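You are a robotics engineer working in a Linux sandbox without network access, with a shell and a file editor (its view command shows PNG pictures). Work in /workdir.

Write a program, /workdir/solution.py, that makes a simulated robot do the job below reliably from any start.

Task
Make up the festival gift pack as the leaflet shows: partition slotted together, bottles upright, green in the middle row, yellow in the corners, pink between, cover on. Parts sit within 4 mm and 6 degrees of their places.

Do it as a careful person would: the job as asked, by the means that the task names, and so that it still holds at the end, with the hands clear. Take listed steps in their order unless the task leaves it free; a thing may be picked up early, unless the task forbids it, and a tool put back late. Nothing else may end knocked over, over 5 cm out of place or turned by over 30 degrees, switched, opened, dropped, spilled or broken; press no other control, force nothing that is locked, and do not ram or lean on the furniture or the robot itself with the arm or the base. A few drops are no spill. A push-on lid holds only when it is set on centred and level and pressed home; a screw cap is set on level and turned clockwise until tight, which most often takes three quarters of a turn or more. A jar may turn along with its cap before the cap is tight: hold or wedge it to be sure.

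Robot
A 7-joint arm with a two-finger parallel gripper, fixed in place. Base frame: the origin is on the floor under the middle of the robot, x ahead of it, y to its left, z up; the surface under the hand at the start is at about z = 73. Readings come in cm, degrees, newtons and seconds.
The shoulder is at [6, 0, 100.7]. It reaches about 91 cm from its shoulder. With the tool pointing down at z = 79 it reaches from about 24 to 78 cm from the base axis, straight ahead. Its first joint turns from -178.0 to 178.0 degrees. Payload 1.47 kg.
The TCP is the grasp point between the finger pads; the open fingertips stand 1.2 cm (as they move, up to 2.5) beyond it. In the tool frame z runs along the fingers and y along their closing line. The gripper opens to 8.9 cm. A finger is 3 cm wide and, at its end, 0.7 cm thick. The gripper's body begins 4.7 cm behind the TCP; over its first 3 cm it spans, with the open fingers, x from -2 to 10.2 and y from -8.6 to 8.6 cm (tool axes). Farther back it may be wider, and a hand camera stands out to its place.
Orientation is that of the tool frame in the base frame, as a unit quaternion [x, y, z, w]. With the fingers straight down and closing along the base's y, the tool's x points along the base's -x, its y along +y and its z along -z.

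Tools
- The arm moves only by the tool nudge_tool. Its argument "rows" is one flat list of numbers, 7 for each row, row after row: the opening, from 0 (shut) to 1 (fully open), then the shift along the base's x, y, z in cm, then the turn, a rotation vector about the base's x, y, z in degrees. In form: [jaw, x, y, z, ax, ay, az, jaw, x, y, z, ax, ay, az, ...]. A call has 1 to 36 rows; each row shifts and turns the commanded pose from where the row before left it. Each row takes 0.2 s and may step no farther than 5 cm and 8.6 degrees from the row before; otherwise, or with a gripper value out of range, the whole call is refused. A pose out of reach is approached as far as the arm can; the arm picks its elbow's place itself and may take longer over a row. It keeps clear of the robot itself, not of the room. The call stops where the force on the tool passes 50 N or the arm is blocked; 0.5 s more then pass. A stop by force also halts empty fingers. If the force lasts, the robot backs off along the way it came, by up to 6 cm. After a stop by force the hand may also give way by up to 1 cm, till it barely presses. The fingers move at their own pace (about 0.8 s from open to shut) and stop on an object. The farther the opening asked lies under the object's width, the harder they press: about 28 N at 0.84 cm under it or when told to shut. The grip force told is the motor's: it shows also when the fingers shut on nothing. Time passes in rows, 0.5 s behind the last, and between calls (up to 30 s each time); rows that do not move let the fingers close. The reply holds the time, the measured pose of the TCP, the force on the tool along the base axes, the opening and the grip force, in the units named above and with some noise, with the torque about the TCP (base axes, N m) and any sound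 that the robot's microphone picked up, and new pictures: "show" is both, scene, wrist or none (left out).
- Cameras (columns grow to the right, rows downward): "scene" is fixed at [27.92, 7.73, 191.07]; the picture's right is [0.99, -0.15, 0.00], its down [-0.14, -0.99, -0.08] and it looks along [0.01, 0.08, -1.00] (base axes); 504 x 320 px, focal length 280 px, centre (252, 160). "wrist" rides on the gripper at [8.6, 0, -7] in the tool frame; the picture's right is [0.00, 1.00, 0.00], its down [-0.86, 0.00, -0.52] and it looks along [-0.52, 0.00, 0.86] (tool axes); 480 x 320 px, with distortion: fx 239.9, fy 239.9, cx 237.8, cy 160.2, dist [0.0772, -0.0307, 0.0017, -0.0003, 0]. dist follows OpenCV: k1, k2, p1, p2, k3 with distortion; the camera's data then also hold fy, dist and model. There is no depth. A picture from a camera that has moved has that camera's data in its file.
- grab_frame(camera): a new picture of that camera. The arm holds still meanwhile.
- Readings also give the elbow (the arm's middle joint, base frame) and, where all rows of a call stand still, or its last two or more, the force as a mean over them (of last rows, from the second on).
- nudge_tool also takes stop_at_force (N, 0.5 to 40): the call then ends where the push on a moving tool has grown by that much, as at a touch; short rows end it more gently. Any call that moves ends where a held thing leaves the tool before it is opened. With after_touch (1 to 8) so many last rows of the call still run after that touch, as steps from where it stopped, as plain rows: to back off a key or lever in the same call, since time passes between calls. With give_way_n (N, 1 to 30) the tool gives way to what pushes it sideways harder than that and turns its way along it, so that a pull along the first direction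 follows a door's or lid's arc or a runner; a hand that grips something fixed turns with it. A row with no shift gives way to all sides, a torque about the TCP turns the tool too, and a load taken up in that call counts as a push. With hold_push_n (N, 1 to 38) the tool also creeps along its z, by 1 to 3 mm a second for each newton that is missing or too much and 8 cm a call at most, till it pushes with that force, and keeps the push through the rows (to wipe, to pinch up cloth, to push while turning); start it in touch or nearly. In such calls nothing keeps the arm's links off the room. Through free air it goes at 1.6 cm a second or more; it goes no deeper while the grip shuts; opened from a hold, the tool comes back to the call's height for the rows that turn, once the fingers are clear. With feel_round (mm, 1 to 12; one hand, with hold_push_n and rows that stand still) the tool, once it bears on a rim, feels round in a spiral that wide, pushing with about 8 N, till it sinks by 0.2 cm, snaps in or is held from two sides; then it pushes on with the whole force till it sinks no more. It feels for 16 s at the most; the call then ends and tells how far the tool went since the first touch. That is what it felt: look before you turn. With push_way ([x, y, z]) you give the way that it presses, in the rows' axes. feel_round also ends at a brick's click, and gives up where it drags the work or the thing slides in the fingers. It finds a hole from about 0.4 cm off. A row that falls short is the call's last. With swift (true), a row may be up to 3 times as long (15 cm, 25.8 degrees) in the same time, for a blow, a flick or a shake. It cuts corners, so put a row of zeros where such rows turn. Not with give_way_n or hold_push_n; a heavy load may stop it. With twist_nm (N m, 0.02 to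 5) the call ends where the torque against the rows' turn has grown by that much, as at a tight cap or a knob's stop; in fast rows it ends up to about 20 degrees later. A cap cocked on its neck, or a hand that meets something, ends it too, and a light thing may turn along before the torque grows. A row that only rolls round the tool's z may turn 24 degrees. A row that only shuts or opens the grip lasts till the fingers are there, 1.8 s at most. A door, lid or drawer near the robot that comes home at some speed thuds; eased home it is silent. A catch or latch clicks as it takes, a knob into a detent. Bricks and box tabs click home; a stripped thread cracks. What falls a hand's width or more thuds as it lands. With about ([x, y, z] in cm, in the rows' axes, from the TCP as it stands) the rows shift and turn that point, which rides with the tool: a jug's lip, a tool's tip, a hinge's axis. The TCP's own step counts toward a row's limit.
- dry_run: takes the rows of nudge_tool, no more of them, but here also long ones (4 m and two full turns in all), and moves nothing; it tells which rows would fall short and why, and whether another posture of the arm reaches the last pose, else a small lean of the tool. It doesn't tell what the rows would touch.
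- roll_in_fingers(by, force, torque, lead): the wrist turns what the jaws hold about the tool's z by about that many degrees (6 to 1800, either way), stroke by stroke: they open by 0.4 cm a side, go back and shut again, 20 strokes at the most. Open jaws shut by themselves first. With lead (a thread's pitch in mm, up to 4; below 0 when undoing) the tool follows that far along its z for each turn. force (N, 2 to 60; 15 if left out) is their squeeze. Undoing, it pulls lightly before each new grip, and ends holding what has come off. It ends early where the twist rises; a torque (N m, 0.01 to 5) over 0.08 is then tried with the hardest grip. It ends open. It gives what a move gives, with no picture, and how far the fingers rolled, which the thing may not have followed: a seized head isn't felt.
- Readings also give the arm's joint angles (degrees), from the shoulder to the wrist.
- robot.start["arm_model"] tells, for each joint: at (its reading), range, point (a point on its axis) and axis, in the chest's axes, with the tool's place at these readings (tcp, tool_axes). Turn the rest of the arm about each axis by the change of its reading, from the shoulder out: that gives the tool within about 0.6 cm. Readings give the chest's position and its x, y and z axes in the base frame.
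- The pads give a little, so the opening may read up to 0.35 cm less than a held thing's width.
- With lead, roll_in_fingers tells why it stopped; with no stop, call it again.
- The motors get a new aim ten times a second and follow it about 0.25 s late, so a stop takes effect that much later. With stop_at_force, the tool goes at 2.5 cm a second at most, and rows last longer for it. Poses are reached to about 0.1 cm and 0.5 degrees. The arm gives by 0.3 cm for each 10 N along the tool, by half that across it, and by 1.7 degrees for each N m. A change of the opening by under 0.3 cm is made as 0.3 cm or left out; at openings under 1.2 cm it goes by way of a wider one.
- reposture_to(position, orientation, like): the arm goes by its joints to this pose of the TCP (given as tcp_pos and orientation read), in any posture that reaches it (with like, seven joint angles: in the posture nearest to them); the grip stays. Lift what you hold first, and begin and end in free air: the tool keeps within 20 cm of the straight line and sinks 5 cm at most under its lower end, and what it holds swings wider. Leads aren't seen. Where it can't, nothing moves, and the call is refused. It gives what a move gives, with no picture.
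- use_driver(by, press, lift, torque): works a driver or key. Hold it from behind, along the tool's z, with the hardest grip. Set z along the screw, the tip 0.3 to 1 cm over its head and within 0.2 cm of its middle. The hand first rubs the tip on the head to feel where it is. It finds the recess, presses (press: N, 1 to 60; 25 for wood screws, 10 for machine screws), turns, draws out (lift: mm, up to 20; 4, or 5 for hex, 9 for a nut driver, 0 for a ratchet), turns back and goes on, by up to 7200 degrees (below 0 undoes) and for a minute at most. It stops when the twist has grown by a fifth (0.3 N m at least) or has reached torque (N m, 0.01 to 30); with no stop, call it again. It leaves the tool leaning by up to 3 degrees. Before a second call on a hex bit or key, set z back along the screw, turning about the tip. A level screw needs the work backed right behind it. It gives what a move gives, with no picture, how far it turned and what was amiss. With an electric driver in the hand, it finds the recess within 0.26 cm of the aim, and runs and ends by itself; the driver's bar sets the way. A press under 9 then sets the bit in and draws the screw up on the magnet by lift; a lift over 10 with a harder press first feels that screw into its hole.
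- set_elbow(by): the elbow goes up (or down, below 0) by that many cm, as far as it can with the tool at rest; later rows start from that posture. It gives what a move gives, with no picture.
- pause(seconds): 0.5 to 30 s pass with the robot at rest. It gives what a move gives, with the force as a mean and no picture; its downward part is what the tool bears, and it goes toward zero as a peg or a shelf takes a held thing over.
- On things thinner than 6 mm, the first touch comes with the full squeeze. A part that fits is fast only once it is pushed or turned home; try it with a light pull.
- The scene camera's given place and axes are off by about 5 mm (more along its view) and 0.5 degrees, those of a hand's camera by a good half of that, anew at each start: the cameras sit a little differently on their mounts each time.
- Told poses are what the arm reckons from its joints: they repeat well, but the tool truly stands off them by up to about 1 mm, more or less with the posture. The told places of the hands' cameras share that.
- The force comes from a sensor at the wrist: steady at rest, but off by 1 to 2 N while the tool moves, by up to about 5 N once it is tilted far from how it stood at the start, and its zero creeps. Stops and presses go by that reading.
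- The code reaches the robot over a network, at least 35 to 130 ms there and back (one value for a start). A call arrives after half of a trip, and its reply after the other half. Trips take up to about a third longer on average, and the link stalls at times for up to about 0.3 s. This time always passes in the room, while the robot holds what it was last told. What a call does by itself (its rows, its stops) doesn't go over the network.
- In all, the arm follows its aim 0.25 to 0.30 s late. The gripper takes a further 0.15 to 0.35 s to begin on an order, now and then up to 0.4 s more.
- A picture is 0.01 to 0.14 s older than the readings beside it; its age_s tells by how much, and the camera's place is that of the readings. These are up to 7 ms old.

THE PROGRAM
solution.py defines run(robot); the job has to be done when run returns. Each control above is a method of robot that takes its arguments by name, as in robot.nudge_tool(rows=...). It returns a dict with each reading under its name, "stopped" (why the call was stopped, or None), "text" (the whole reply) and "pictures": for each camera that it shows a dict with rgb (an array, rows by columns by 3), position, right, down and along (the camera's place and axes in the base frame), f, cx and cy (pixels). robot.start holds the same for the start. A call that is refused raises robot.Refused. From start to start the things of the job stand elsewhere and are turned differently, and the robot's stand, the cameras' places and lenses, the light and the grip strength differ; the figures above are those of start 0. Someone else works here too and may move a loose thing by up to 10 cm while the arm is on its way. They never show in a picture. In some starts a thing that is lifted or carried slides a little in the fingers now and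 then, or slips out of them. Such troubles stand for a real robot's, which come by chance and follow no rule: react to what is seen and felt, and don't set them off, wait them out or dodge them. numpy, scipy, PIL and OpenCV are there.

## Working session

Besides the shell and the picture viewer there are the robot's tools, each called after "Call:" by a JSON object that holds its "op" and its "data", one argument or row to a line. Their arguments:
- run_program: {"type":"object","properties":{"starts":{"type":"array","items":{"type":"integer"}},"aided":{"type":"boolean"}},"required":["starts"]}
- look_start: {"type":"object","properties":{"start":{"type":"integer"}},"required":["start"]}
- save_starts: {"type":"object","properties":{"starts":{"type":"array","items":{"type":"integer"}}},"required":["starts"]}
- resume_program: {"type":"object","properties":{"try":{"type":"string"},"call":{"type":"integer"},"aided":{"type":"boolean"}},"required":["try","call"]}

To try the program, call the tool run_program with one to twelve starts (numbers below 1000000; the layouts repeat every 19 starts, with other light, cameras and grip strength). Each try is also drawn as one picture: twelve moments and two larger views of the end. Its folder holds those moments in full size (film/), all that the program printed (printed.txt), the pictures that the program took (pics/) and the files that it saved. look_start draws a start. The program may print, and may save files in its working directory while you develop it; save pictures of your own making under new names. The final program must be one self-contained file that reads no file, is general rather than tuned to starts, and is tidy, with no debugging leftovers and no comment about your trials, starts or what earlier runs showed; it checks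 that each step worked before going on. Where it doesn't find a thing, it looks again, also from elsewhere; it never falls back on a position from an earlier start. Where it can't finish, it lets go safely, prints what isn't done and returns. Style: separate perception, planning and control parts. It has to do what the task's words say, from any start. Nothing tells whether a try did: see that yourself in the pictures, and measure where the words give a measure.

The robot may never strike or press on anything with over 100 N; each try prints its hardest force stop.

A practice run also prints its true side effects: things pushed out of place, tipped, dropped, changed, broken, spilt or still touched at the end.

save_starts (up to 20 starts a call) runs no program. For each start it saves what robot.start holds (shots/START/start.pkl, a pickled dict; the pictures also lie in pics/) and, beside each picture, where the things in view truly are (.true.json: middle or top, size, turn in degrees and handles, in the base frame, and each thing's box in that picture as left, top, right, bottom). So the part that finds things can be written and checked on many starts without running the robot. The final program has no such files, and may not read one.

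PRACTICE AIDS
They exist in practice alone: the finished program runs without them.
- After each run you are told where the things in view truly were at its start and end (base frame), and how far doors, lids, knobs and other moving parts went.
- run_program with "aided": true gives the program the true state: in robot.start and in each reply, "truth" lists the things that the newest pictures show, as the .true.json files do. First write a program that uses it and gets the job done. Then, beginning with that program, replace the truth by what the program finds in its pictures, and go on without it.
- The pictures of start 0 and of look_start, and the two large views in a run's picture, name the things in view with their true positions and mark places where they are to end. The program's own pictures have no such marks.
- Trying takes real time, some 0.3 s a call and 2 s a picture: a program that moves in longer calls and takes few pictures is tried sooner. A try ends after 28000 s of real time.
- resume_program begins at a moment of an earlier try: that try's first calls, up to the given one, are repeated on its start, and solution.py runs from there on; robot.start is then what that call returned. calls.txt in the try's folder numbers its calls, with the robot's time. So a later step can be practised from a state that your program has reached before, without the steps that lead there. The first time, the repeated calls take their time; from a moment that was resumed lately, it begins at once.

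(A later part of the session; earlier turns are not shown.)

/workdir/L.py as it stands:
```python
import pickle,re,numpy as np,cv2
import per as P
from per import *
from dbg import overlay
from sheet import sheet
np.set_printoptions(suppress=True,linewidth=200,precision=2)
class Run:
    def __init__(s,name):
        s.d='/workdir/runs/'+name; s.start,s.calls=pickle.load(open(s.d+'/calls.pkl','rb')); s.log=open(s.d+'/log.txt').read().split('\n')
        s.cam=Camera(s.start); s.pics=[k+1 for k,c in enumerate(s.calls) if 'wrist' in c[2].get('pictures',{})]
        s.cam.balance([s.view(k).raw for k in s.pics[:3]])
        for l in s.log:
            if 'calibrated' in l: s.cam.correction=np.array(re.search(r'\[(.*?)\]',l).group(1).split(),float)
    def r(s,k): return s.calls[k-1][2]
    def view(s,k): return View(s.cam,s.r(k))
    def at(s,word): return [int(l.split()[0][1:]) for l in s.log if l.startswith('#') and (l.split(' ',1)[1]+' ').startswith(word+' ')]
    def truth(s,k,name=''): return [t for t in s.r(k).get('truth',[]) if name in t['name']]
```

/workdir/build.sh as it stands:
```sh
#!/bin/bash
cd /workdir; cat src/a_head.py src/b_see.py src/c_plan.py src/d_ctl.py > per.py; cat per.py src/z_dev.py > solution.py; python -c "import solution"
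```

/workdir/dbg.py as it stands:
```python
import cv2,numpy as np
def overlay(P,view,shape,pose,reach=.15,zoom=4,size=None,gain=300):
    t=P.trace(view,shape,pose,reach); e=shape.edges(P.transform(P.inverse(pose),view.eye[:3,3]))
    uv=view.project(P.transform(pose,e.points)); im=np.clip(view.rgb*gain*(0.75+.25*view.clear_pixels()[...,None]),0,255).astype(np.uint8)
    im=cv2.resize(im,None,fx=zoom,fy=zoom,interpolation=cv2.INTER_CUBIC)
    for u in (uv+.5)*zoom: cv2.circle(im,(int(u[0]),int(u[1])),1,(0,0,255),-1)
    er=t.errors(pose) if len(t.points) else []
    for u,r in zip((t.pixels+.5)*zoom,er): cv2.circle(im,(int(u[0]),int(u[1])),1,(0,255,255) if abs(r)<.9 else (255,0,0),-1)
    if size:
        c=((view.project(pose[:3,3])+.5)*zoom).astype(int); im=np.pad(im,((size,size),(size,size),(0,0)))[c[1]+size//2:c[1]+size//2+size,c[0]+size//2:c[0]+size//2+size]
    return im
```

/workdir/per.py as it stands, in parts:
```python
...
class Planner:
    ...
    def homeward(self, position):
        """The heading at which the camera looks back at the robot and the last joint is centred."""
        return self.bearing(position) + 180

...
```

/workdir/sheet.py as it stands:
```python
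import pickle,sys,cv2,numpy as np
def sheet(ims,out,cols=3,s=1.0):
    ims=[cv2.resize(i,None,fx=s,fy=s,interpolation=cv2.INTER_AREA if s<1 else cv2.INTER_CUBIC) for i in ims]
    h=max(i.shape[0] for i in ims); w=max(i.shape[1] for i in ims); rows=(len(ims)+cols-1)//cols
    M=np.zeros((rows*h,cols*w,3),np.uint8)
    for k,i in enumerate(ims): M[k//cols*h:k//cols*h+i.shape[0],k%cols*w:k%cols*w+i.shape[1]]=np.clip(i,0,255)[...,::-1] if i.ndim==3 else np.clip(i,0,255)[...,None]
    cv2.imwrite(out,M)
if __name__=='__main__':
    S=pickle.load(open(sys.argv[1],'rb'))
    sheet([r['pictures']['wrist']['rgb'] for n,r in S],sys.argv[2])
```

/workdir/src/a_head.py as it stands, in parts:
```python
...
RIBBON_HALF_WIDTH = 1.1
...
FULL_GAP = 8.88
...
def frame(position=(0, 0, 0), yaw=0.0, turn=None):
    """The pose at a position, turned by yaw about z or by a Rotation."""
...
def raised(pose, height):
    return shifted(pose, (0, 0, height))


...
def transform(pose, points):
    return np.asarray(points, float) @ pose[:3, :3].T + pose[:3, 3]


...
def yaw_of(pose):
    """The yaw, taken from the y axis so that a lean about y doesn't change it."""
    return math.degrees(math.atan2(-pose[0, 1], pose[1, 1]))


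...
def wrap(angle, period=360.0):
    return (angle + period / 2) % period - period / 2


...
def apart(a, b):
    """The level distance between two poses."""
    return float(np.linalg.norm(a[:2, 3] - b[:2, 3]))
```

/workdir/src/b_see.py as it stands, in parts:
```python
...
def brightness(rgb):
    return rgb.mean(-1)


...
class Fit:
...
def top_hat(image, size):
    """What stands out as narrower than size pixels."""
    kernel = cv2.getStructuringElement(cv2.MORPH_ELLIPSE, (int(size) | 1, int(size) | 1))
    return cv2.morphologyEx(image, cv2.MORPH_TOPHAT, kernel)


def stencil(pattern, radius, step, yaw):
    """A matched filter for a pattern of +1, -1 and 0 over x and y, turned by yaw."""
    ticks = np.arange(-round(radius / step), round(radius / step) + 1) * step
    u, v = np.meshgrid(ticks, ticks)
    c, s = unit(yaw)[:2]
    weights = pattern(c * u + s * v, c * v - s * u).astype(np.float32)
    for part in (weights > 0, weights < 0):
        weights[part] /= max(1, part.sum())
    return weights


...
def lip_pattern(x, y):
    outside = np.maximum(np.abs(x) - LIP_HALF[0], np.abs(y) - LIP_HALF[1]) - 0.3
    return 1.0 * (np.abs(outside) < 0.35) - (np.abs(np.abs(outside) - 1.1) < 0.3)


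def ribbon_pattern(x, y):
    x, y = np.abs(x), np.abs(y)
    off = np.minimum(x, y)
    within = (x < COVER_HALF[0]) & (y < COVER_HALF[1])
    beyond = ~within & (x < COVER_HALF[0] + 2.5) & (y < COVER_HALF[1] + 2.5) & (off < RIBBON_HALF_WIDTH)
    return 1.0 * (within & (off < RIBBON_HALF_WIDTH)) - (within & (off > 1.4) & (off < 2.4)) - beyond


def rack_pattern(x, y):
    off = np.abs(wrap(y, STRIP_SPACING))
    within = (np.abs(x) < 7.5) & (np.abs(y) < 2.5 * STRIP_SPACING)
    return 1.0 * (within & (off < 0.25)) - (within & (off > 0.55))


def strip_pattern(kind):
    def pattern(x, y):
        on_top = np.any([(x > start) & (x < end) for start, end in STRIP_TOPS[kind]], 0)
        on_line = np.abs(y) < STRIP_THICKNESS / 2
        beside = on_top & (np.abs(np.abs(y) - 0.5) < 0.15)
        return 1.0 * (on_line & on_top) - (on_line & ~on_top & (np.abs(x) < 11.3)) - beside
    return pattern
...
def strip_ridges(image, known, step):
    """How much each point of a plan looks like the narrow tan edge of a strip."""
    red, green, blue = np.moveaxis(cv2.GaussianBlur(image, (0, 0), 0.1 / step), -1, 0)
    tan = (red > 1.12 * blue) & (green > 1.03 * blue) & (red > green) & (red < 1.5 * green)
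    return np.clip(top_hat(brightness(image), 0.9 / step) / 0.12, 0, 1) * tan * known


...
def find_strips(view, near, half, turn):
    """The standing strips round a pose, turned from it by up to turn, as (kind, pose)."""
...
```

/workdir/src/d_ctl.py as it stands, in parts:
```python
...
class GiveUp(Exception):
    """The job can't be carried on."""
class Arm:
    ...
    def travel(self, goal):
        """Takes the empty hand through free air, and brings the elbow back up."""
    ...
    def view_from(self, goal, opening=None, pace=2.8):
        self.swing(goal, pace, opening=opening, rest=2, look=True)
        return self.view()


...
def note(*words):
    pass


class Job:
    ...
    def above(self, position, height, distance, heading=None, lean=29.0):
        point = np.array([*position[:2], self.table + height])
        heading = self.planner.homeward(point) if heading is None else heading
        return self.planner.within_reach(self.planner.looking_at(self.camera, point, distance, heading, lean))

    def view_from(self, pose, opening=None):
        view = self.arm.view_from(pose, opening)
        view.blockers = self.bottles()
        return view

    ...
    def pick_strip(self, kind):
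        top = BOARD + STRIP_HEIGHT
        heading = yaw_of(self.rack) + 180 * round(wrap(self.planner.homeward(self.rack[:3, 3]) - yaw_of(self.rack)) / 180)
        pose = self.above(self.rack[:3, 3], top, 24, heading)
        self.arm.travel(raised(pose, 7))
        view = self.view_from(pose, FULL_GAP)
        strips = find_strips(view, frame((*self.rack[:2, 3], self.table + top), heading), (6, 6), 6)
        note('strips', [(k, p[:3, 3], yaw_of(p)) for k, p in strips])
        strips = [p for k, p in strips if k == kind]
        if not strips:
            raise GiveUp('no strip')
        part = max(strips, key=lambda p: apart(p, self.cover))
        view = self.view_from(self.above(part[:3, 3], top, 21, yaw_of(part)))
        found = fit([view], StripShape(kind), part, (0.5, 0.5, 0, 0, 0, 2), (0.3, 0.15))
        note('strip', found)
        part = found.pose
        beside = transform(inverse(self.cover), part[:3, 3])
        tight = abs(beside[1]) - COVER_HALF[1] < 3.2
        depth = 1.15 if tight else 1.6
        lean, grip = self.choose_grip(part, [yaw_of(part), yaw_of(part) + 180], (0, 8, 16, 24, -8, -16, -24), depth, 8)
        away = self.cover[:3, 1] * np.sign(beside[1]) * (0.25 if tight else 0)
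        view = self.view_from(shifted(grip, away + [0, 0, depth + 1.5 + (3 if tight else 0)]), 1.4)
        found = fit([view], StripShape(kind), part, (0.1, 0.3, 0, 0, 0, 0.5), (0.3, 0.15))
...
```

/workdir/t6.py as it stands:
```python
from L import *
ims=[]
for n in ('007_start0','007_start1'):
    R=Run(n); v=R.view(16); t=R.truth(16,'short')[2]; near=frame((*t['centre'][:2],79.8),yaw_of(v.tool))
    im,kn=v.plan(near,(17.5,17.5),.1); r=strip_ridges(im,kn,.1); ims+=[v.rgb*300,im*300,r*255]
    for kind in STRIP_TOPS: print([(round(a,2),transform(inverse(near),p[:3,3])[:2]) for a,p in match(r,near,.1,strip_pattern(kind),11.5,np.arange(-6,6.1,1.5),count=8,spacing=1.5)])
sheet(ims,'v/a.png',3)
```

View /workdir/v/a.png

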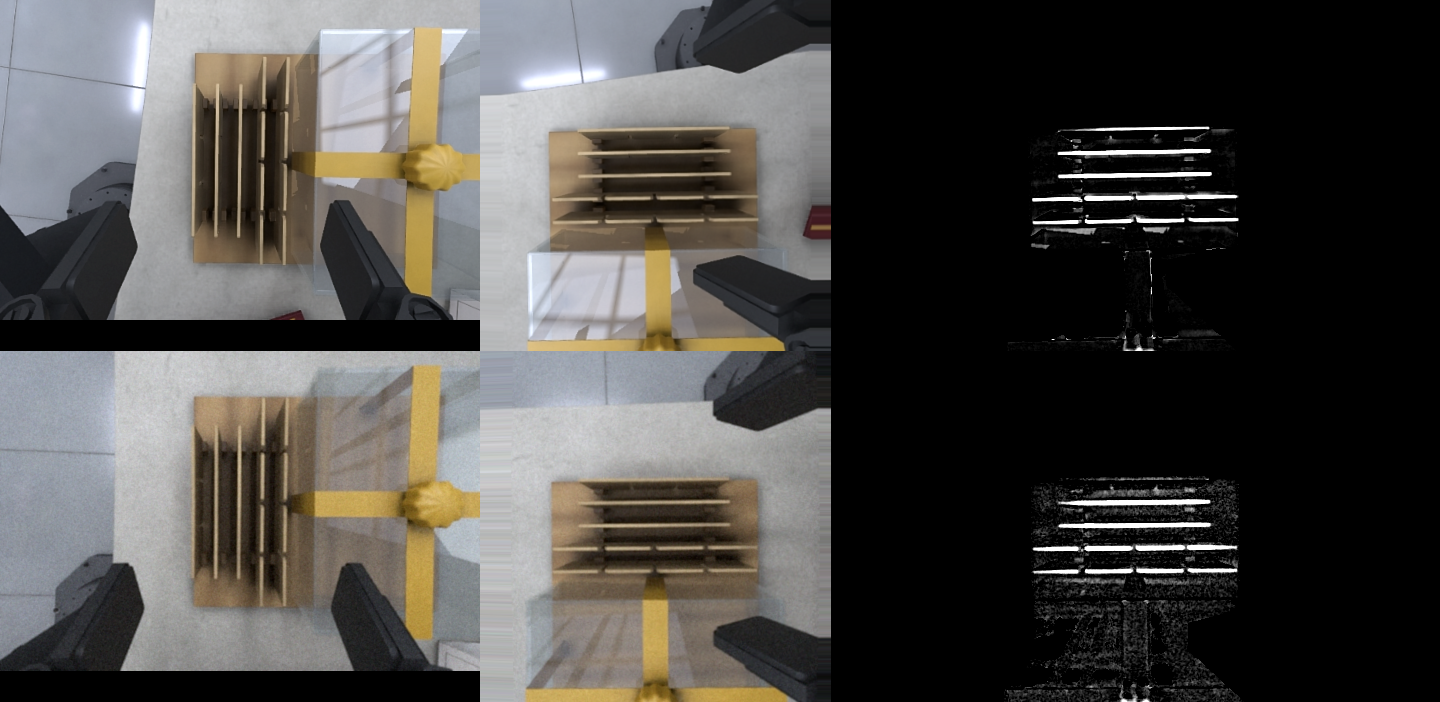

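```bash
cd /workdir && python - <<'E'
s=open('src/b_see.py').read()
s=s.replace('''    """A matched filter for a pattern of +1, -1 and 0 over x and y, turned by yaw."""''','''    """A matched filter, turned by yaw, for a pattern that gives (weight, region) pairs over x and y."""''')
s=s.replace('''    weights = pattern(c * u + s * v, c * v - s * u).astype(np.float32)
    for part in (weights > 0, weights < 0):
        weights[part] /= max(1, part.sum())
    return weights
''','''    return sum(weight * region / region.sum() for weight, region in pattern(c * u + s * v, c * v - s * u))
''')
s=s.replace("return 1.0 * (np.abs(outside) < 0.35) - (np.abs(np.abs(outside) - 1.1) < 0.3)","return [(1, np.abs(outside) < 0.35), (-1, np.abs(np.abs(outside) - 1.1) < 0.3)]")
s=s.replace("return 1.0 * (within & (off < RIBBON_HALF_WIDTH)) - (within & (off > 1.4) & (off < 2.4)) - beyond","return [(1, within & (off < RIBBON_HALF_WIDTH)), (-0.8, within & (off > 1.4) & (off < 2.4)), (-0.2, beyond)]")
s=s.replace("return 1.0 * (within & (off < 0.25)) - (within & (off > 0.55))","return [(1, within & (off < 0.25)), (-1, within & (off > 0.55))]")
s=s.replace("return 1.0 * (on_line & on_top) - (on_line & ~on_top & (np.abs(x) < 11.3)) - beside","return [(1, on_line & on_top), (-0.7, on_line & ~on_top & (np.abs(x) < 11.3)), (-1, beside)]")
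s=s.replace("return np.clip(top_hat(brightness(image), 0.9 / step) / 0.12, 0, 1) * tan * known","""grey = (red < 1.1 * blue) & (red > 0.25)
    return np.clip(top_hat(brightness(image) * np.where(grey, 0.5, 1).astype(np.float32), 0.9 / step) / 0.12, 0, 1) * tan * known""")
open('src/b_see.py','w').write(s)
s=open('src/d_ctl.py').read()
a=s.index("        heading = yaw_of(self.rack) + 180"); b=s.index("        view = self.view_from(self.above(part[:3, 3], top, 21")
s=s[:a]+'''        heading = yaw_of(self.rack) + 180 * round(wrap(self.planner.homeward(self.rack[:3, 3]) - yaw_of(self.rack)) / 180)
        self.arm.travel(raised(self.above(self.rack[:3, 3], top, 24, heading), 7))
        for aside in (0, 4, -4):
            view = self.view_from(self.above(transform(self.rack, (0, aside, 0)), top, 24, heading), FULL_GAP)
            strips = find_strips(view, frame((*self.rack[:2, 3], self.table + top), heading), (6, 6), 6)
            note('strips', [(k, p[:3, 3], yaw_of(p)) for k, p in strips])
            strips = [p for k, p in strips if k == kind]
            if strips:
                break
        else:
            raise GiveUp('no strip')
        part = max(strips, key=lambda p: apart(p, self.cover))
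'''+s[b:]
open('src/d_ctl.py','w').write(s)
E
./build.sh; python t6.py; python t2.py | grep -oE "start.*|rack [0-9.]+ \[[^]]*\]" | awk '{printf "%s; ", $0} /start/{print ""}' | cut -c1-330
```

```text
[(0.6, array([0. , 4.6])), (0.51, array([0. , 2.2])), (0.41, array([5.4, 4.5])), (0.41, array([-5.5,  4.7])), (0.4, array([-3. , -4.6])), (0.38, array([ 2.6, -4.7])), (0.36, array([ 2.7, -2.4])), (0.36, array([ 2.8, -0.1]))]
[(0.89, array([-0.1, -4.6])), (0.87, array([0.1, 0. ])), (0.86, array([ 0. , -2.3])), (0.75, array([ 1.4, -4.7])), (0.72, array([-1.7, -4.6])), (0.72, array([-1.5,  0. ])), (0.7, array([ 1.6, -0.1])), (0.7, array([ 1.6, -2.3]))]
[(0.65, array([-0.1,  4.5])), (0.54, array([-0.1,  2.2])), (0.44, array([-5.6,  4.5])), (0.43, array([5.3, 4.5])), (0.4, array([ 2.6, -4.7])), (0.38, array([-3. , -4.7])), (0.37, array([5.4, 2.1])), (0.35, array([-5.6,  2.2]))]
[(0.91, array([-0.1, -4.7])), (0.86, array([-0.1, -0.1])), (0.81, array([ 0. , -2.4])), (0.75, array([ 1.4, -4.8])), (0.72, array([-1.7, -4.7])), (0.68, array([ 1.4, -0.2])), (0.68, array([ 1.6, -2.4])), (0.65, array([2.7, 4.4]))]
start 1 [115. 112. 104.]; 
rack 0.20 [ 21.18 -11.27  79.8  -87.14]; rack 0.83 [ 0.44 -0.96 79.8   0.94]; rack 0.40 [ 1.61 -2.02 79.8  -0.66]; rack 0.77 [ 0.05 -0.2  79.8  -0.06]; rack 0.19 [ 18.88  -9.82  79.8  -84.94]; rack 0.16 [ 30.62 -21.15  79.8  -86.73]; start 2 [166. 167. 159.]; 
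rack 0.17 [  9.21 -47.98  79.8  -87.92]; rack 0.89 [-0.04 -0.32 79.8  -0.05]; rack 0.46 [ 0.06 -2.63 79.8   0.24]; rack 0.73 [ 0.03 -0.02 79.8  -0.15]; rack 0.53 [ 0.12 -4.94 79.8   0.44]; rack 0.16 [ 13.42 -36.    79.8    3.67]; start 3 [127. 124. 113.]; 
rack 0.18 [ 34.34 -12.95  79.8  -34.98]; rack 0.75 [-0.38 -0.52 79.8   1.98]; rack 0.42 [ 1.65 -1.9  79.8  -0.25]; rack 0.74 [ 0.02 -0.52 79.8   0.14]; rack 0.27 [ 2.05 -2.6  79.8   2.57]; rack 0.17 [ 37.64 -15.5   79.8  -35.  ]; start 8 [145. 141. 128.]; 
rack 0.38 [-1.3  -7.28 79.8   0.02]; rack 0.83 [-0.13 -0.27 79.8   0.89]; rack 0.73 [ 0.1   0.38 79.8  -0.81]; rack 0.34 [-0.76 -1.8  79.8  -0.85]; rack 0.79 [-0.47  0.27 79.8  -0.32]; rack 0.29 [-0.55 -3.27 79.8  -0.91]; rack 0.21 [ 11.28 -39.51  79.8   85.13]; start 9 [128. 158. 173.]; 
rack 0.47 [ 4.23 -3.95 79.8   0.95]; rack 0.89 [ 0.53 -0.59 79.8  -0.66]; rack 0.51 [ 2.01 -1.72 79.8   0.33]; rack 0.80 [ 0.04 -0.06 79.8   0.1 ]; rack 0.38 [ 2.44 -2.37 79.8  -1.28]; rack 0.20 [ 30.99 -14.33  79.8   -9.32]; start 11 [124. 125. 115.]; 
rack 0.25 [-0.91  3.88 79.8   2.03]; rack 0.94 [-0.31  0.08 79.8  -0.14]; rack 0.50 [ 2.08 -1.83 79.8   0.89]; rack 0.72 [ 0.19  0.01 79.8   0.17]; rack 0.55 [ 2.12 -2.06 79.8  -0.7 ]; start 14 [140. 141. 126.]; 
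rack 0.19 [ 32.04 -27.06  79.8   21.86]; rack 0.78 [ 0.29 -0.28 79.8  -1.18]; rack 0.35 [ 1.94 -2.55 79.8  -1.11]; rack 0.75 [ 0.05 -0.24 79.8  -0.51]; rack 0.19 [ 38.52 -17.16  79.8   19.23]; rack 0.17 [ 31.88 -21.75  79.8   20.49]; start 16 [112. 113. 105.]; 
rack 0.60 [ 3.19 -3.51 79.8   1.04]; rack 0.81 [-0.02  0.22 79.8  -0.88]; rack 0.47 [ 2.05 -1.79 79.8   0.11]; rack 0.75 [ 0.17  0.28 79.8   0.14]; rack 0.36 [ 5.98 -6.71 79.8  -1.79]; rack 0.17 [37.71 -7.65 79.8  11.86]; 
```

Call:
{"op": "run_program", "data": {
  "starts": [0,1],
  "aided": true
}}

```text
start 0: the program ran to its end; ended at 152 s after 58 calls; force stops 0; side effects: gift cross is still touched; picture: runs/008_start0/film.png
truly, at the start (base frame, cm): gift pack base middle [31.3, 34.1, 76.0], turned 71.0 degrees; gift pack cover middle [16.3, 65.4, 79.5], turned -38.0 degrees; long partition strip middle [8.3, 55.0, 76.8], turned -38.0 degrees; long partition strip middle [9.7, 56.8, 76.8], turned -38.0 degrees; short partition strip middle [4.1, 49.6, 76.8], turned -38.0 degrees; short partition strip middle [5.5, 51.4, 76.8], turned -38.0 degrees; short partition strip middle [6.9, 53.2, 76.8], turned -38.0 degrees; mango sherbet bottle middle [49.2, 1.7, 80.0], turned 72.0 degrees; rose sherbet bottle middle [54.8, -4.0, 80.0], turned 63.0 degrees; rose sherbet bottle middle [60.3, 1.3, 80.0], turned 45.0 degrees; mango sherbet bottle middle [54.6, 7.0, 80.0], turned 54.0 degrees; khus sherbet bottle middle [41.6, 7.7, 80.0], turned -62.0 degrees; khus sherbet bottle middle [48.9, 14.6, 80.0], turned 51.0 degrees; khus sherbet bottle middle [54.5, 18.0, 80.0], turned 45.0 degrees; khus sherbet bottle middle [59.9, 23.4, 80.0], turned 27.0 degrees; mango sherbet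 bottle middle [60.1, 12.3, 80.0], turned 36.0 degrees
truly, at the end (base frame, cm): gift pack base middle [31.3, 34.2, 76.0], turned 71.0 degrees; gift pack cover middle [16.3, 65.4, 79.5], turned -38.0 degrees; long partition strip middle [33.8, 33.4, 76.8], turned -109.0 degrees; long partition strip middle [28.8, 35.2, 76.8], turned -109.0 degrees; short partition strip middle [31.3, 34.3, 79.3], turned 161.0 degrees; short partition strip middle [5.4, 51.3, 76.8], turned -38.0 degrees; short partition strip middle [6.9, 53.1, 76.8], turned -38.0 degrees; mango sherbet bottle middle [49.2, 1.7, 80.0], turned 72.0 degrees; rose sherbet bottle middle [54.8, -4.0, 80.0], turned 63.0 degrees; rose sherbet bottle middle [60.3, 1.3, 80.0], turned 45.0 degrees; mango sherbet bottle middle [54.6, 7.0, 80.0], turned 54.0 degrees; khus sherbet bottle middle [41.6, 7.7, 80.0], turned -62.0 degrees; khus sherbet bottle middle [48.9, 14.6, 80.0], turned 51.0 degrees; khus sherbet bottle middle [54.5, 18.0, 80.0], turned 45.0 degrees; khus sherbet bottle middle [59.9, 23.4, 80.0], turned 27.0 degrees; mango sherbet bottle middle [60.1, 12.3, 80.0], turned 36.0 degrees
Not done: jam
58 calls

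start 1: the program ran to its end; ended at 55 s after 18 calls; force stops 0; side effects: none; picture: runs/008_start1/film.png
truly, at the start (base frame, cm): gift pack base middle [30.6, 48.5, 76.0], turned -130.0 degrees; gift pack cover middle [13.9, 79.0, 79.5], turned -44.0 degrees; long partition strip middle [4.9, 69.5, 76.8], turned -44.0 degrees; long partition strip middle [6.5, 71.2, 76.8], turned -44.0 degrees; short partition strip middle [0.1, 64.5, 76.8], turned -44.0 degrees; short partition strip middle [1.7, 66.2, 76.8], turned -44.0 degrees; short partition strip middle [3.3, 67.9, 76.8], turned -44.0 degrees; mango sherbet bottle middle [45.9, 14.9, 80.0], turned 66.0 degrees; rose sherbet bottle middle [52.5, 8.5, 80.0], turned -124.0 degrees; rose sherbet bottle middle [56.8, 13.4, 80.0], turned 39.0 degrees; mango sherbet bottle middle [51.8, 19.7, 80.0], turned 48.0 degrees; khus sherbet bottle middle [40.9, 21.2, 80.0], turned 12.0 degrees; khus sherbet bottle middle [46.8, 25.9, 80.0], turned 57.0 degrees; khus sherbet bottle middle [52.8, 30.6, 80.0], turned 39.0 degrees; khus sherbet bottle middle [58.7, 35.4, 80.0], turned 21.0 degrees; mango sherbet bottle middle [57.8, 24.4, 80.0], turned 30.0 degrees
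truly, at the end (base frame, cm): gift pack base middle [30.6, 48.5, 76.0], turned -130.0 degrees; gift pack cover middle [13.9, 79.0, 79.5], turned -44.0 degrees; long partition strip middle [4.9, 69.5, 76.8], turned -44.0 degrees; long partition strip middle [6.5, 71.2, 76.8], turned -44.0 degrees; short partition strip middle [0.1, 64.5, 76.8], turned -44.0 degrees; short partition strip middle [1.7, 66.2, 76.8], turned -44.0 degrees; short partition strip middle [3.3, 67.9, 76.8], turned -44.0 degrees; mango sherbet bottle middle [45.9, 14.9, 80.0], turned 66.0 degrees; rose sherbet bottle middle [52.5, 8.5, 80.0], turned -124.0 degrees; rose sherbet bottle middle [56.8, 13.4, 80.0], turned 39.0 degrees; mango sherbet bottle middle [51.8, 19.7, 80.0], turned 48.0 degrees; khus sherbet bottle middle [40.9, 21.2, 80.0], turned 12.0 degrees; khus sherbet bottle middle [46.8, 25.9, 80.0], turned 57.0 degrees; khus sherbet bottle middle [52.8, 30.6, 80.0], turned 39.0 degrees; khus sherbet bottle middle [58.7, 35.4, 80.0], turned 21.0 degrees; mango sherbet bottle middle [57.8, 24.4, 80.0], turned 30.0 degrees
Not done: no strip
18 calls
```

```bash
cd /workdir && cat runs/008_start*/log.txt | cut -c1-260; cat > show.py <<'E'
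import sys
from L import *
R=Run(sys.argv[1]); ks=[]
for a in sys.argv[2].split(','):
    if '-' in a: x,y=map(int,a.split('-')); ks+=[k for k in R.pics if x<=k<=y]
    else: ks.append(int(a))
ims=[]
for k in ks:
    im=np.ascontiguousarray(np.clip(R.view(k).rgb*320,0,255).astype(np.uint8)); cv2.putText(im,str(k),(4,20),0,.7,(255,0,0),2); ims.append(im)
sheet(ims,'v/a.png',int(sys.argv[3]) if len(sys.argv)>3 else 4,float(sys.argv[4]) if len(sys.argv)>4 else .8)
E
python show.py 008_start0 18-26,48-58
```

```text
#14 calibrated [ 0.43  0.12  0.04 -0.06  0.09  0.08] [[31.24 34.19 79.04] yaw -109.2 tilt 0.0 sup 0.97 n 1633 sd [0.   0.   0.01 0.   0.   0.02]]
#16 strips ((short [ 4.   49.53 79.84] -37.38) (short [ 6.95 53.07 79.84] -37.38) (short [ 5.47 51.3  79.84] -37.38) (short [10.43 53.18 79.84] -37.38) (short [11.96 55.02 79.84] -38.88))
#17 strips ((short [ 4.07 49.47 79.84] -37.38) (short [ 5.47 51.3  79.84] -37.38) (short [ 6.87 53.13 79.84] -37.38) (short [10.49 53.26 79.84] -38.88) (short [11.89 55.08 79.84] -38.88))
#18 strips ((short [ 4.07 49.47 79.84] -37.38) (short [ 5.39 51.36 79.84] -37.38) (short [ 6.87 53.13 79.84] -37.38) (short [ 6.72 59.03 79.84] -37.38) (long [ 8.26 54.96 79.84] -37.38))
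#19 strip [[ 8.21 54.98 79.84] yaw -37.8 tilt 0.0 sup 0.90 n 97 sd [0.01 0.01 0.   0.   0.   0.04]]
#20 strip hover 0 [[ 8.11 55.02 79.84] yaw -37.8 tilt 0.0 sup 0.80 n 78 sd [0.01 0.   0.   0.   0.   0.04]]
#22 gripped 0.28
#25 base [[31.21 34.25 79.04] yaw -109.2 tilt 0.0 sup 0.97 n 224 sd [0.01 0.01 0.   0.   0.   0.06]]
#26 over [-0.12  0.02 -6.21]
   #27 t=79.6 [33.77, 33.44, 80.67] gap 0.28 stop=stopped in row 18: the force on the tool changed by as much as was asked; the commanded pose now lies on the row's line, as far along as the tool got ["stopped in row 18: the force on the tool changed by as muc
#27 seated True [0.06 0.1  0.18] (0.10 -0.10 0.60) (0.02 -0.08 -0.01)
#33 strips ((short [ 3.92 49.59 79.84] -37.38) (short [ 6.87 53.13 79.84] -37.38) (short [ 5.47 51.3  79.84] -37.38) (long [ 9.66 56.78 79.84] -37.38))
#34 strip [[ 9.65 56.81 79.84] yaw -37.8 tilt 0.0 sup 0.89 n 96 sd [0.01 0.01 0.   0.   0.   0.05]]
#35 strip hover 0 [[ 9.56 56.81 79.84] yaw -37.8 tilt 0.0 sup 0.75 n 73 sd [0.01 0.01 0.   0.   0.   0.06]]
#37 gripped 0.28
#40 base [[31.18 34.24 79.04] yaw -109.1 tilt 0.0 sup 0.95 n 220 sd [0.01 0.01 0.   0.   0.   0.06]]
#41 over [-0.04 -0.01 -6.23]
   #42 t=114.8 [28.78, 35.26, 81.18] gap 0.32 stop=stopped in row 18: the force on the tool changed by as much as was asked; the commanded pose now lies on the row's line, as far along as the tool got ["stopped in row 18: the force on the tool changed by as mu
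#42 seated True [0.06 0.09 0.21] (0.40 -0.30 0.90) (-0.07 -0.02 -0.06)
#48 strips ((short [ 4.   49.53 79.84] -37.38) (short [ 5.47 51.3  79.84] -37.38) (short [ 6.87 53.13 79.84] -37.38))
#49 strip [[ 4.02 49.46 79.84] yaw -37.8 tilt 0.0 sup 0.96 n 75 sd [0.03 0.01 0.   0.   0.   0.07]]
#50 strip hover 0 [[ 4.02 49.46 79.84] yaw -37.7 tilt 0.0 sup 0.73 n 57 sd [0.09 0.01 0.   0.   0.   0.07]]
#52 gripped 0.28
#55 base [[31.18 34.27 79.04] yaw -109.1 tilt 0.0 sup 0.93 n 237 sd [0.01 0.01 0.   0.   0.   0.05]]
#56 over [ 0.01  0.04 -6.73]
   #57 t=151.1 [31.19, 34.33, 83.13] gap 0.28 stop=stopped in row 13: the force on the tool changed by as much as was asked; the commanded pose now lies on the row's line, as far along as the tool got ["stopped in row 13: the force on the tool changed by as mu
#57 seated True [-0.    0.03  2.63] (-0.30 0.50 0.20) (-0.09 -0.04 -0.01)
#14 calibrated [ 0.07 -0.44  0.28 -0.1  -0.24  0.06] [[30.46 48.56 78.99] yaw -130.2 tilt 0.0 sup 0.95 n 1641 sd [0.   0.   0.01 0.   0.   0.03]]
#16 strips ((short [-0.08 64.56 79.79] -44.20) (short [ 3.1  68.02 79.79] -42.70) (short [ 1.54 66.33 79.79] -42.70) (short [ 6.66 67.6  79.79] -42.70) (short [ 8.37 69.15 79.79] -42.70))
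#17 strips ((short [-0.09 64.71 79.79] -44.20) (short [ 3.1  68.02 79.79] -42.70) (short [ 1.62 66.26 79.79] -42.70) (short [ 6.79 67.74 79.79] -44.20) (short [ 8.29 69.36 79.79] -42.70))
#18 strips ((short [ 3.04 67.94 79.79] -44.20) (short [ 1.48 66.25 79.79] -44.20) (short [ 0.06 64.57 79.79] -44.20) (short [ 6.66 67.6  79.79] -42.70) (short [ 8.37 69.15 79.79] -42.70))
```

View /workdir/v/a.png

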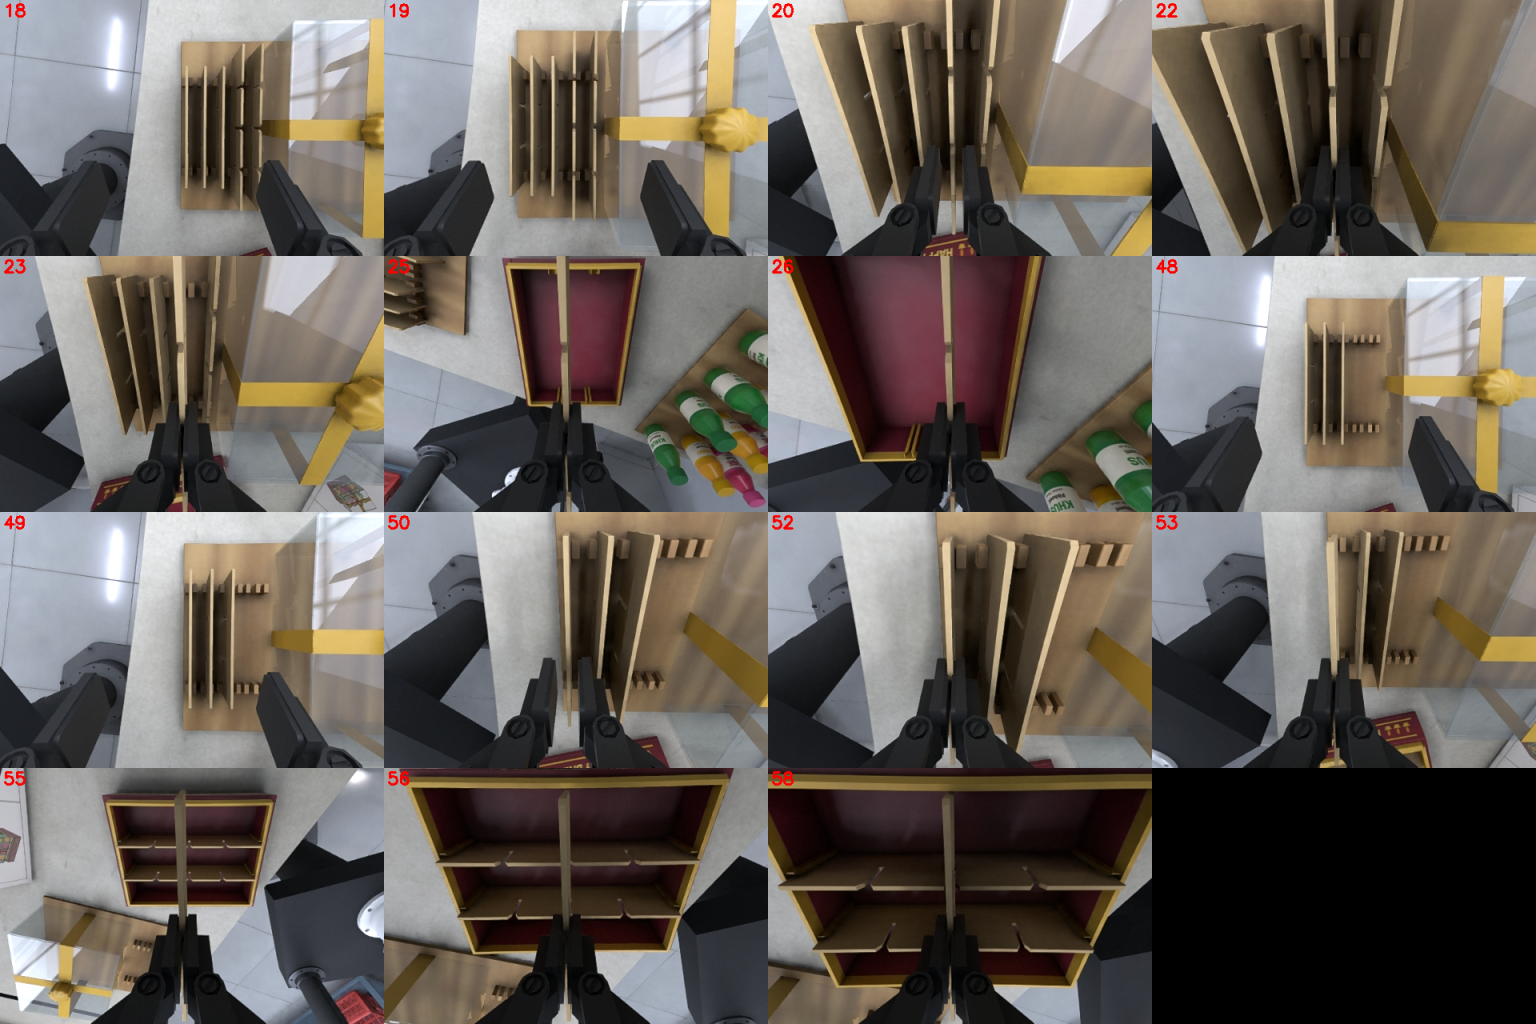

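```bash
cd /workdir && cat per.py > solution.py && cat >> solution.py <<'E'
def run(robot):
    print([k for k in robot.start])
    r=robot.start
    for i in range(14):
        r=robot.nudge_tool(rows=[0,0,0,-0.3,0,0,0]+[0]*21)
        print(r['tcp_pos'],r['wrist_force'],r['torque'],r['finger_gap'],r['stopped'],[l for l in r['text'].split('\n') if 'sound' in l or 'click' in l or 'heard' in l])
E
```

```text
(no output)
```

Call:
{"op": "resume_program", "data": {
  "try": "008_start0",
  "call": 57,
  "aided": true
}}

```text
start 0: the program ran to its end; ended at 172 s after 14 calls; force stops 0; side effects: gift cross is still touched; picture: runs/009_start0/film.png
truly, at the start (base frame, cm): gift pack base middle [31.3, 34.1, 76.0], turned 71.0 degrees; gift pack cover middle [16.3, 65.4, 79.5], turned -38.0 degrees; long partition strip middle [8.3, 55.0, 76.8], turned -38.0 degrees; long partition strip middle [9.7, 56.8, 76.8], turned -38.0 degrees; short partition strip middle [4.1, 49.6, 76.8], turned -38.0 degrees; short partition strip middle [5.5, 51.4, 76.8], turned -38.0 degrees; short partition strip middle [6.9, 53.2, 76.8], turned -38.0 degrees; mango sherbet bottle middle [49.2, 1.7, 80.0], turned 72.0 degrees; rose sherbet bottle middle [54.8, -4.0, 80.0], turned 63.0 degrees; rose sherbet bottle middle [60.3, 1.3, 80.0], turned 45.0 degrees; mango sherbet bottle middle [54.6, 7.0, 80.0], turned 54.0 degrees; khus sherbet bottle middle [41.6, 7.7, 80.0], turned -62.0 degrees; khus sherbet bottle middle [48.9, 14.6, 80.0], turned 51.0 degrees; khus sherbet bottle middle [54.5, 18.0, 80.0], turned 45.0 degrees; khus sherbet bottle middle [59.9, 23.4, 80.0], turned 27.0 degrees; mango sherbet bottle middle [60.1, 12.3, 80.0],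 turned 36.0 degrees
truly, at the end (base frame, cm): gift pack base middle [31.3, 34.2, 76.0], turned 71.0 degrees; gift pack cover middle [16.3, 65.4, 79.5], turned -38.0 degrees; long partition strip middle [33.8, 33.4, 76.8], turned -109.0 degrees; long partition strip middle [28.8, 35.2, 76.8], turned -109.0 degrees; short partition strip middle [31.4, 34.3, 76.8], turned 161.0 degrees; short partition strip middle [5.4, 51.3, 76.8], turned -38.0 degrees; short partition strip middle [6.9, 53.1, 76.8], turned -38.0 degrees; mango sherbet bottle middle [49.2, 1.7, 80.0], turned 72.0 degrees; rose sherbet bottle middle [54.8, -4.0, 80.0], turned 63.0 degrees; rose sherbet bottle middle [60.3, 1.3, 80.0], turned 45.0 degrees; mango sherbet bottle middle [54.6, 7.0, 80.0], turned 54.0 degrees; khus sherbet bottle middle [41.6, 7.7, 80.0], turned -62.0 degrees; khus sherbet bottle middle [48.9, 14.6, 80.0], turned 51.0 degrees; khus sherbet bottle middle [54.5, 18.0, 80.0], turned 45.0 degrees; khus sherbet bottle middle [59.9, 23.4, 80.0], turned 27.0 degrees; mango sherbet bottle middle [60.1, 12.3, 80.0], turned 36.0 degrees
['stopped', 'text', 'time_s', 'tcp_pos', 'orientation', 'wrist_force', 'torque', 'finger_gap', 'gripper_force', 'joint angles', 'elbow', "joints allow a turn about the tool's z of", 'chest position', 'chest axes', 'stopped in row 13', 'truth', 'pictures', 'arm_model']
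[31.21, 34.33, 82.83] [-0.2, 0.2, -0.2] [-0.04, -0.01, 0.0] 0.28 None []
[31.23, 34.31, 82.6] [-0.4, 0.5, -0.1] [-0.1, -0.05, 0.0] 0.28 None []
[31.22, 34.31, 82.27] [-0.1, 0.4, -0.1] [-0.07, -0.01, 0.0] 0.28 None []
[31.2, 34.33, 81.99] [-0.3, 0.4, 0.2] [-0.05, -0.04, 0.0] 0.28 None []
[31.22, 34.32, 81.67] [-0.4, 0.3, 0.0] [-0.05, -0.05, -0.01] 0.28 None []
[31.24, 34.32, 81.35] [-0.3, 0.4, 0.0] [-0.06, -0.04, 0.0] 0.28 None []
[31.23, 34.31, 81.04] [-0.4, 0.4, 0.0] [-0.06, -0.05, 0.0] 0.28 None []
[31.22, 34.32, 80.73] [-0.2, 0.7, 0.1] [-0.11, -0.02, 0.0] 0.28 None []
[31.25, 34.33, 80.68] [-1.4, -1.1, 5.0] [-0.04, 0.29, -0.01] 0.28 None []
[31.29, 34.32, 80.66] [-3.6, -3.7, 11.7] [-0.16, 0.1, 0.03] 0.28 None []
[31.29, 34.32, 80.66] [-3.0, -6.9, 17.8] [-0.23, 0.25, 0.0] 0.28 None []
[31.29, 34.33, 80.65] [-5.2, -9.8, 24.8] [-0.32, 0.09, -0.04] 0.28 None []
[31.3, 34.33, 80.64] [-7.2, -12.4, 31.7] [-0.34, 0.18, 0.0] 0.28 None []
[31.31, 34.34, 80.64] [-9.5, -14.9, 38.5] [-0.41, 0.15, -0.01] 0.28 None []
```

```bash
cd /workdir && cat > t7.py <<'E'
from L import *
import sys
R=Run(sys.argv[1]); prev=R.start; cum=None
for k,(n,a,r) in enumerate(R.calls):
    if n=='nudge_tool':
        rows=np.array(a['rows']).reshape(-1,7); p=np.array(prev['tcp_pos'])+rows[:,1:4].sum(0); Q=Rotation.from_quat(prev['orientation'])
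        for w in rows: Q=Rotation.from_rotvec(w[4:],degrees=True)*Q
    else: p=np.array(a['position']); Q=Rotation.from_quat(a['orientation'])
    print(k+1,n[:3],len(a.get('rows',[]))//7,np.array(r['tcp_pos'])-p,(Rotation.from_quat(r['orientation'])*Q.inv()).as_rotvec(degrees=True),'q3',r['joint angles'][2],'q7',r['joint angles'][6],'t',round(r['time_s']-prev['time_s'],1),'STOP' if r['stopped'] else '')
    prev=r
print(R.r(57)['text'])
E
python t7.py 008_start0 | tail -62
```

```text
10 nud 9 [-0.09 -0.02  0.  ] [-0.09  0.23  0.01] q3 -18.5 q7 -107.1 t 2.4 
11 nud 19 [ 0.07 -0.04 -0.04] [-0.09  0.04  0.27] q3 22.7 q7 -19.8 t 4.5 
12 nud 19 [-0.02  0.02  0.  ] [0.07 0.37 0.04] q3 51.0 q7 87.9 t 4.9 
13 nud 9 [ 0.03 -0.    0.06] [-0.41 -0.26  0.05] q3 47.8 q7 78.7 t 2.5 
14 nud 19 [ 0.   -0.06 -0.01] [0.08 0.18 0.22] q3 33.5 q7 -23.8 t 4.4 
15 rep 0 [-0.08  0.02  0.01] [-0.22 -0.06 -0.16] q3 7.6 q7 -82.4 t 3.0 
16 nud 5 [ 0.04 -0.05 -0.05] [ 0.26 -0.14  0.33] q3 8.9 q7 -89.9 t 1.7 
17 nud 4 [0.04 0.05 0.05] [-0.18  0.04 -0.15] q3 1.6 q7 -89.6 t 1.7 
18 nud 5 [-0.03 -0.01 -0.01] [-0.02 -0.01  0.03] q3 4.6 q7 -88.4 t 1.9 
19 nud 5 [ 0.02 -0.01  0.01] [-0.02 -0.01  0.03] q3 3.4 q7 -93.1 t 1.9 
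20 nud 8 [-0.01  0.03  0.04] [0.37 0.36 0.08] q3 -1.4 q7 -55.5 t 2.3 
21 nud 8 [ 0.03 -0.03 -0.01] [-0.15 -0.07  0.08] q3 -3.2 q7 -55.7 t 2.3 
22 nud 5 [ 0.04 -0.02  0.  ] [-0.15 -0.07  0.08] q3 -3.2 q7 -55.7 t 1.7 
23 nud 10 [-0.01  0.06  0.07] [0. 0. 0.] q3 -2.3 q7 -55.1 t 2.6 
24 nud 3 [ 0.04 -0.02  0.01] [0. 0. 0.] q3 -1.5 q7 -54.8 t 1.3 
25 nud 17 [-0.07  0.03 -0.09] [-0.14 -0.15 -0.06] q3 -15.3 q7 -14.5 t 4.1 
26 nud 10 [-0.01 -0.11  0.01] [ 0.34 -0.24 -0.13] q3 -16.8 q7 -21.0 t 2.7 
27 nud 20 [0.06 0.1  0.78] [-0.06  0.32 -0.13] q3 -15.4 q7 -24.0 t 4.2 STOP
28 nud 2 [0.01 0.   0.  ] [-0. -0. -0.] q3 -15.4 q7 -24.0 t 1.1 
29 nud 4 [-0.08  0.01  0.04] [-0. -0. -0.] q3 -15.3 q7 -23.9 t 1.9 
30 nud 7 [ 0.06 -0.06  0.03] [-0. -0. -0.] q3 -15.2 q7 -21.0 t 2.0 
31 nud 5 [-0.05  0.02 -0.04] [-0. -0. -0.] q3 -13.2 q7 -19.1 t 1.7 
32 rep 0 [-0.04 -0.01 -0.01] [ 0.13 -0.33  0.1 ] q3 -1.1 q7 -82.6 t 2.1 
33 nud 5 [0.03 0.03 0.03] [-0.19  0.28 -0.  ] q3 0.1 q7 -89.6 t 1.7 
34 nud 5 [ 0.01  0.01 -0.  ] [-0.19  0.28 -0.  ] q3 -0.3 q7 -93.6 t 1.8 
35 nud 8 [-0.03 -0.05  0.01] [ 0.47 -0.4   0.12] q3 -5.5 q7 -57.2 t 2.3 
36 nud 15 [ 0.05 -0.1  -0.11] [-0.07  0.15  0.12] q3 -4.1 q7 -57.8 t 3.7 
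37 nud 5 [-0.04  0.07  0.03] [-0.07  0.15  0.12] q3 -4.1 q7 -57.8 t 1.7 
38 nud 10 [ 0.05 -0.    0.  ] [0. 0. 0.] q3 -3.3 q7 -56.9 t 2.6 
39 nud 4 [-0.04 -0.05 -0.01] [-0.22  0.07 -0.47] q3 -2.6 q7 -56.0 t 1.5 
40 nud 17 [ 0.03 -0.01  0.01] [-0.3  -0.25  0.12] q3 -16.0 q7 -14.5 t 4.1 
41 nud 10 [-0.01 -0.05  0.03] [0.07 0.02 0.07] q3 -19.6 q7 -13.5 t 2.7 
42 nud 20 [0.06 0.09 0.81] [0.07 0.02 0.07] q3 -18.3 q7 -16.6 t 4.3 STOP
43 nud 2 [0.01 0.   0.  ] [-0.  0.  0.] q3 -18.3 q7 -16.6 t 1.0 
44 nud 4 [0.   0.   0.01] [-0.  0.  0.] q3 -18.3 q7 -16.7 t 1.9 
45 nud 7 [-0.06 -0.05  0.04] [-0.  0.  0.] q3 -17.6 q7 -13.2 t 2.1 
46 nud 5 [-0.02  0.02  0.05] [-0.  0.  0.] q3 -15.0 q7 -11.4 t 1.7 
47 rep 0 [-0.07 -0.01 -0.01] [ 0.   -0.28  0.02] q3 -9.1 q7 -82.1 t 2.2 
48 nud 5 [ 0.03  0.02 -0.  ] [0.15 0.16 0.02] q3 -7.8 q7 -90.2 t 1.7 
49 nud 4 [ 0.04 -0.04 -0.02] [-0.23  0.18 -0.01] q3 -5.5 q7 -92.0 t 1.7 
50 nud 8 [0.04 0.02 0.01] [-0.   0.   0.1] q3 -3.1 q7 -50.8 t 2.3 
51 nud 8 [-0.01  0.06 -0.02] [0.  0.  0.1] q3 -5.6 q7 -51.9 t 2.3 
52 nud 5 [-0.02 -0.02  0.01] [ 0.  0. -0.] q3 -5.5 q7 -51.8 t 1.7 
53 nud 10 [ 0.02  0.04 -0.01] [0.   0.   0.11] q3 -4.8 q7 -50.8 t 2.6 
54 nud 4 [ 0.01 -0.04  0.06] [0. 0. 0.] q3 -3.9 q7 -50.4 t 1.5 
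55 nud 35 [ 0.02 -0.03  0.02] [ 0.15  0.21 -0.02] q3 -23.9 q7 72.5 t 7.7 
56 nud 10 [-0.   -0.04 -0.07] [-0.26 -0.19 -0.4 ] q3 -21.0 q7 74.0 t 2.7 
57 nud 21 [-0.    0.03  3.23] [ 0.07 -0.25  0.07] q3 -20.2 q7 71.2 t 3.2 STOP
58 nud 2 [0.   0.   0.01] [0. 0. 0.] q3 -20.2 q7 71.2 t 1.1 
time_s: 151.1
tcp_pos: [31.19, 34.33, 83.13]
orientation: [0.986, -0.166, 0.002, -0.001]
wrist_force: [-0.3, 0.5, 0.2]
torque: [-0.09, -0.04, -0.01]
finger_gap: 0.28
gripper_force: 24.9
joint angles: [73.9, 4.3, -20.2, 137.0, 2.2, 38.7, 71.2]
elbow: [9.72, 6.4, 129.51]
joints allow a turn about the tool's z of: [100.0, -240.0]
chest position: [0.01, -0.03, 100.69]
chest axes: [[1.0, 0.0, 0.0], [0.0, 1.0, 0.0], [0.0, 0.0, 1.0]]
stopped in row 13: the force on the tool changed by as much as was asked; the commanded pose now lies on the row's line, as far along as the tool got
```

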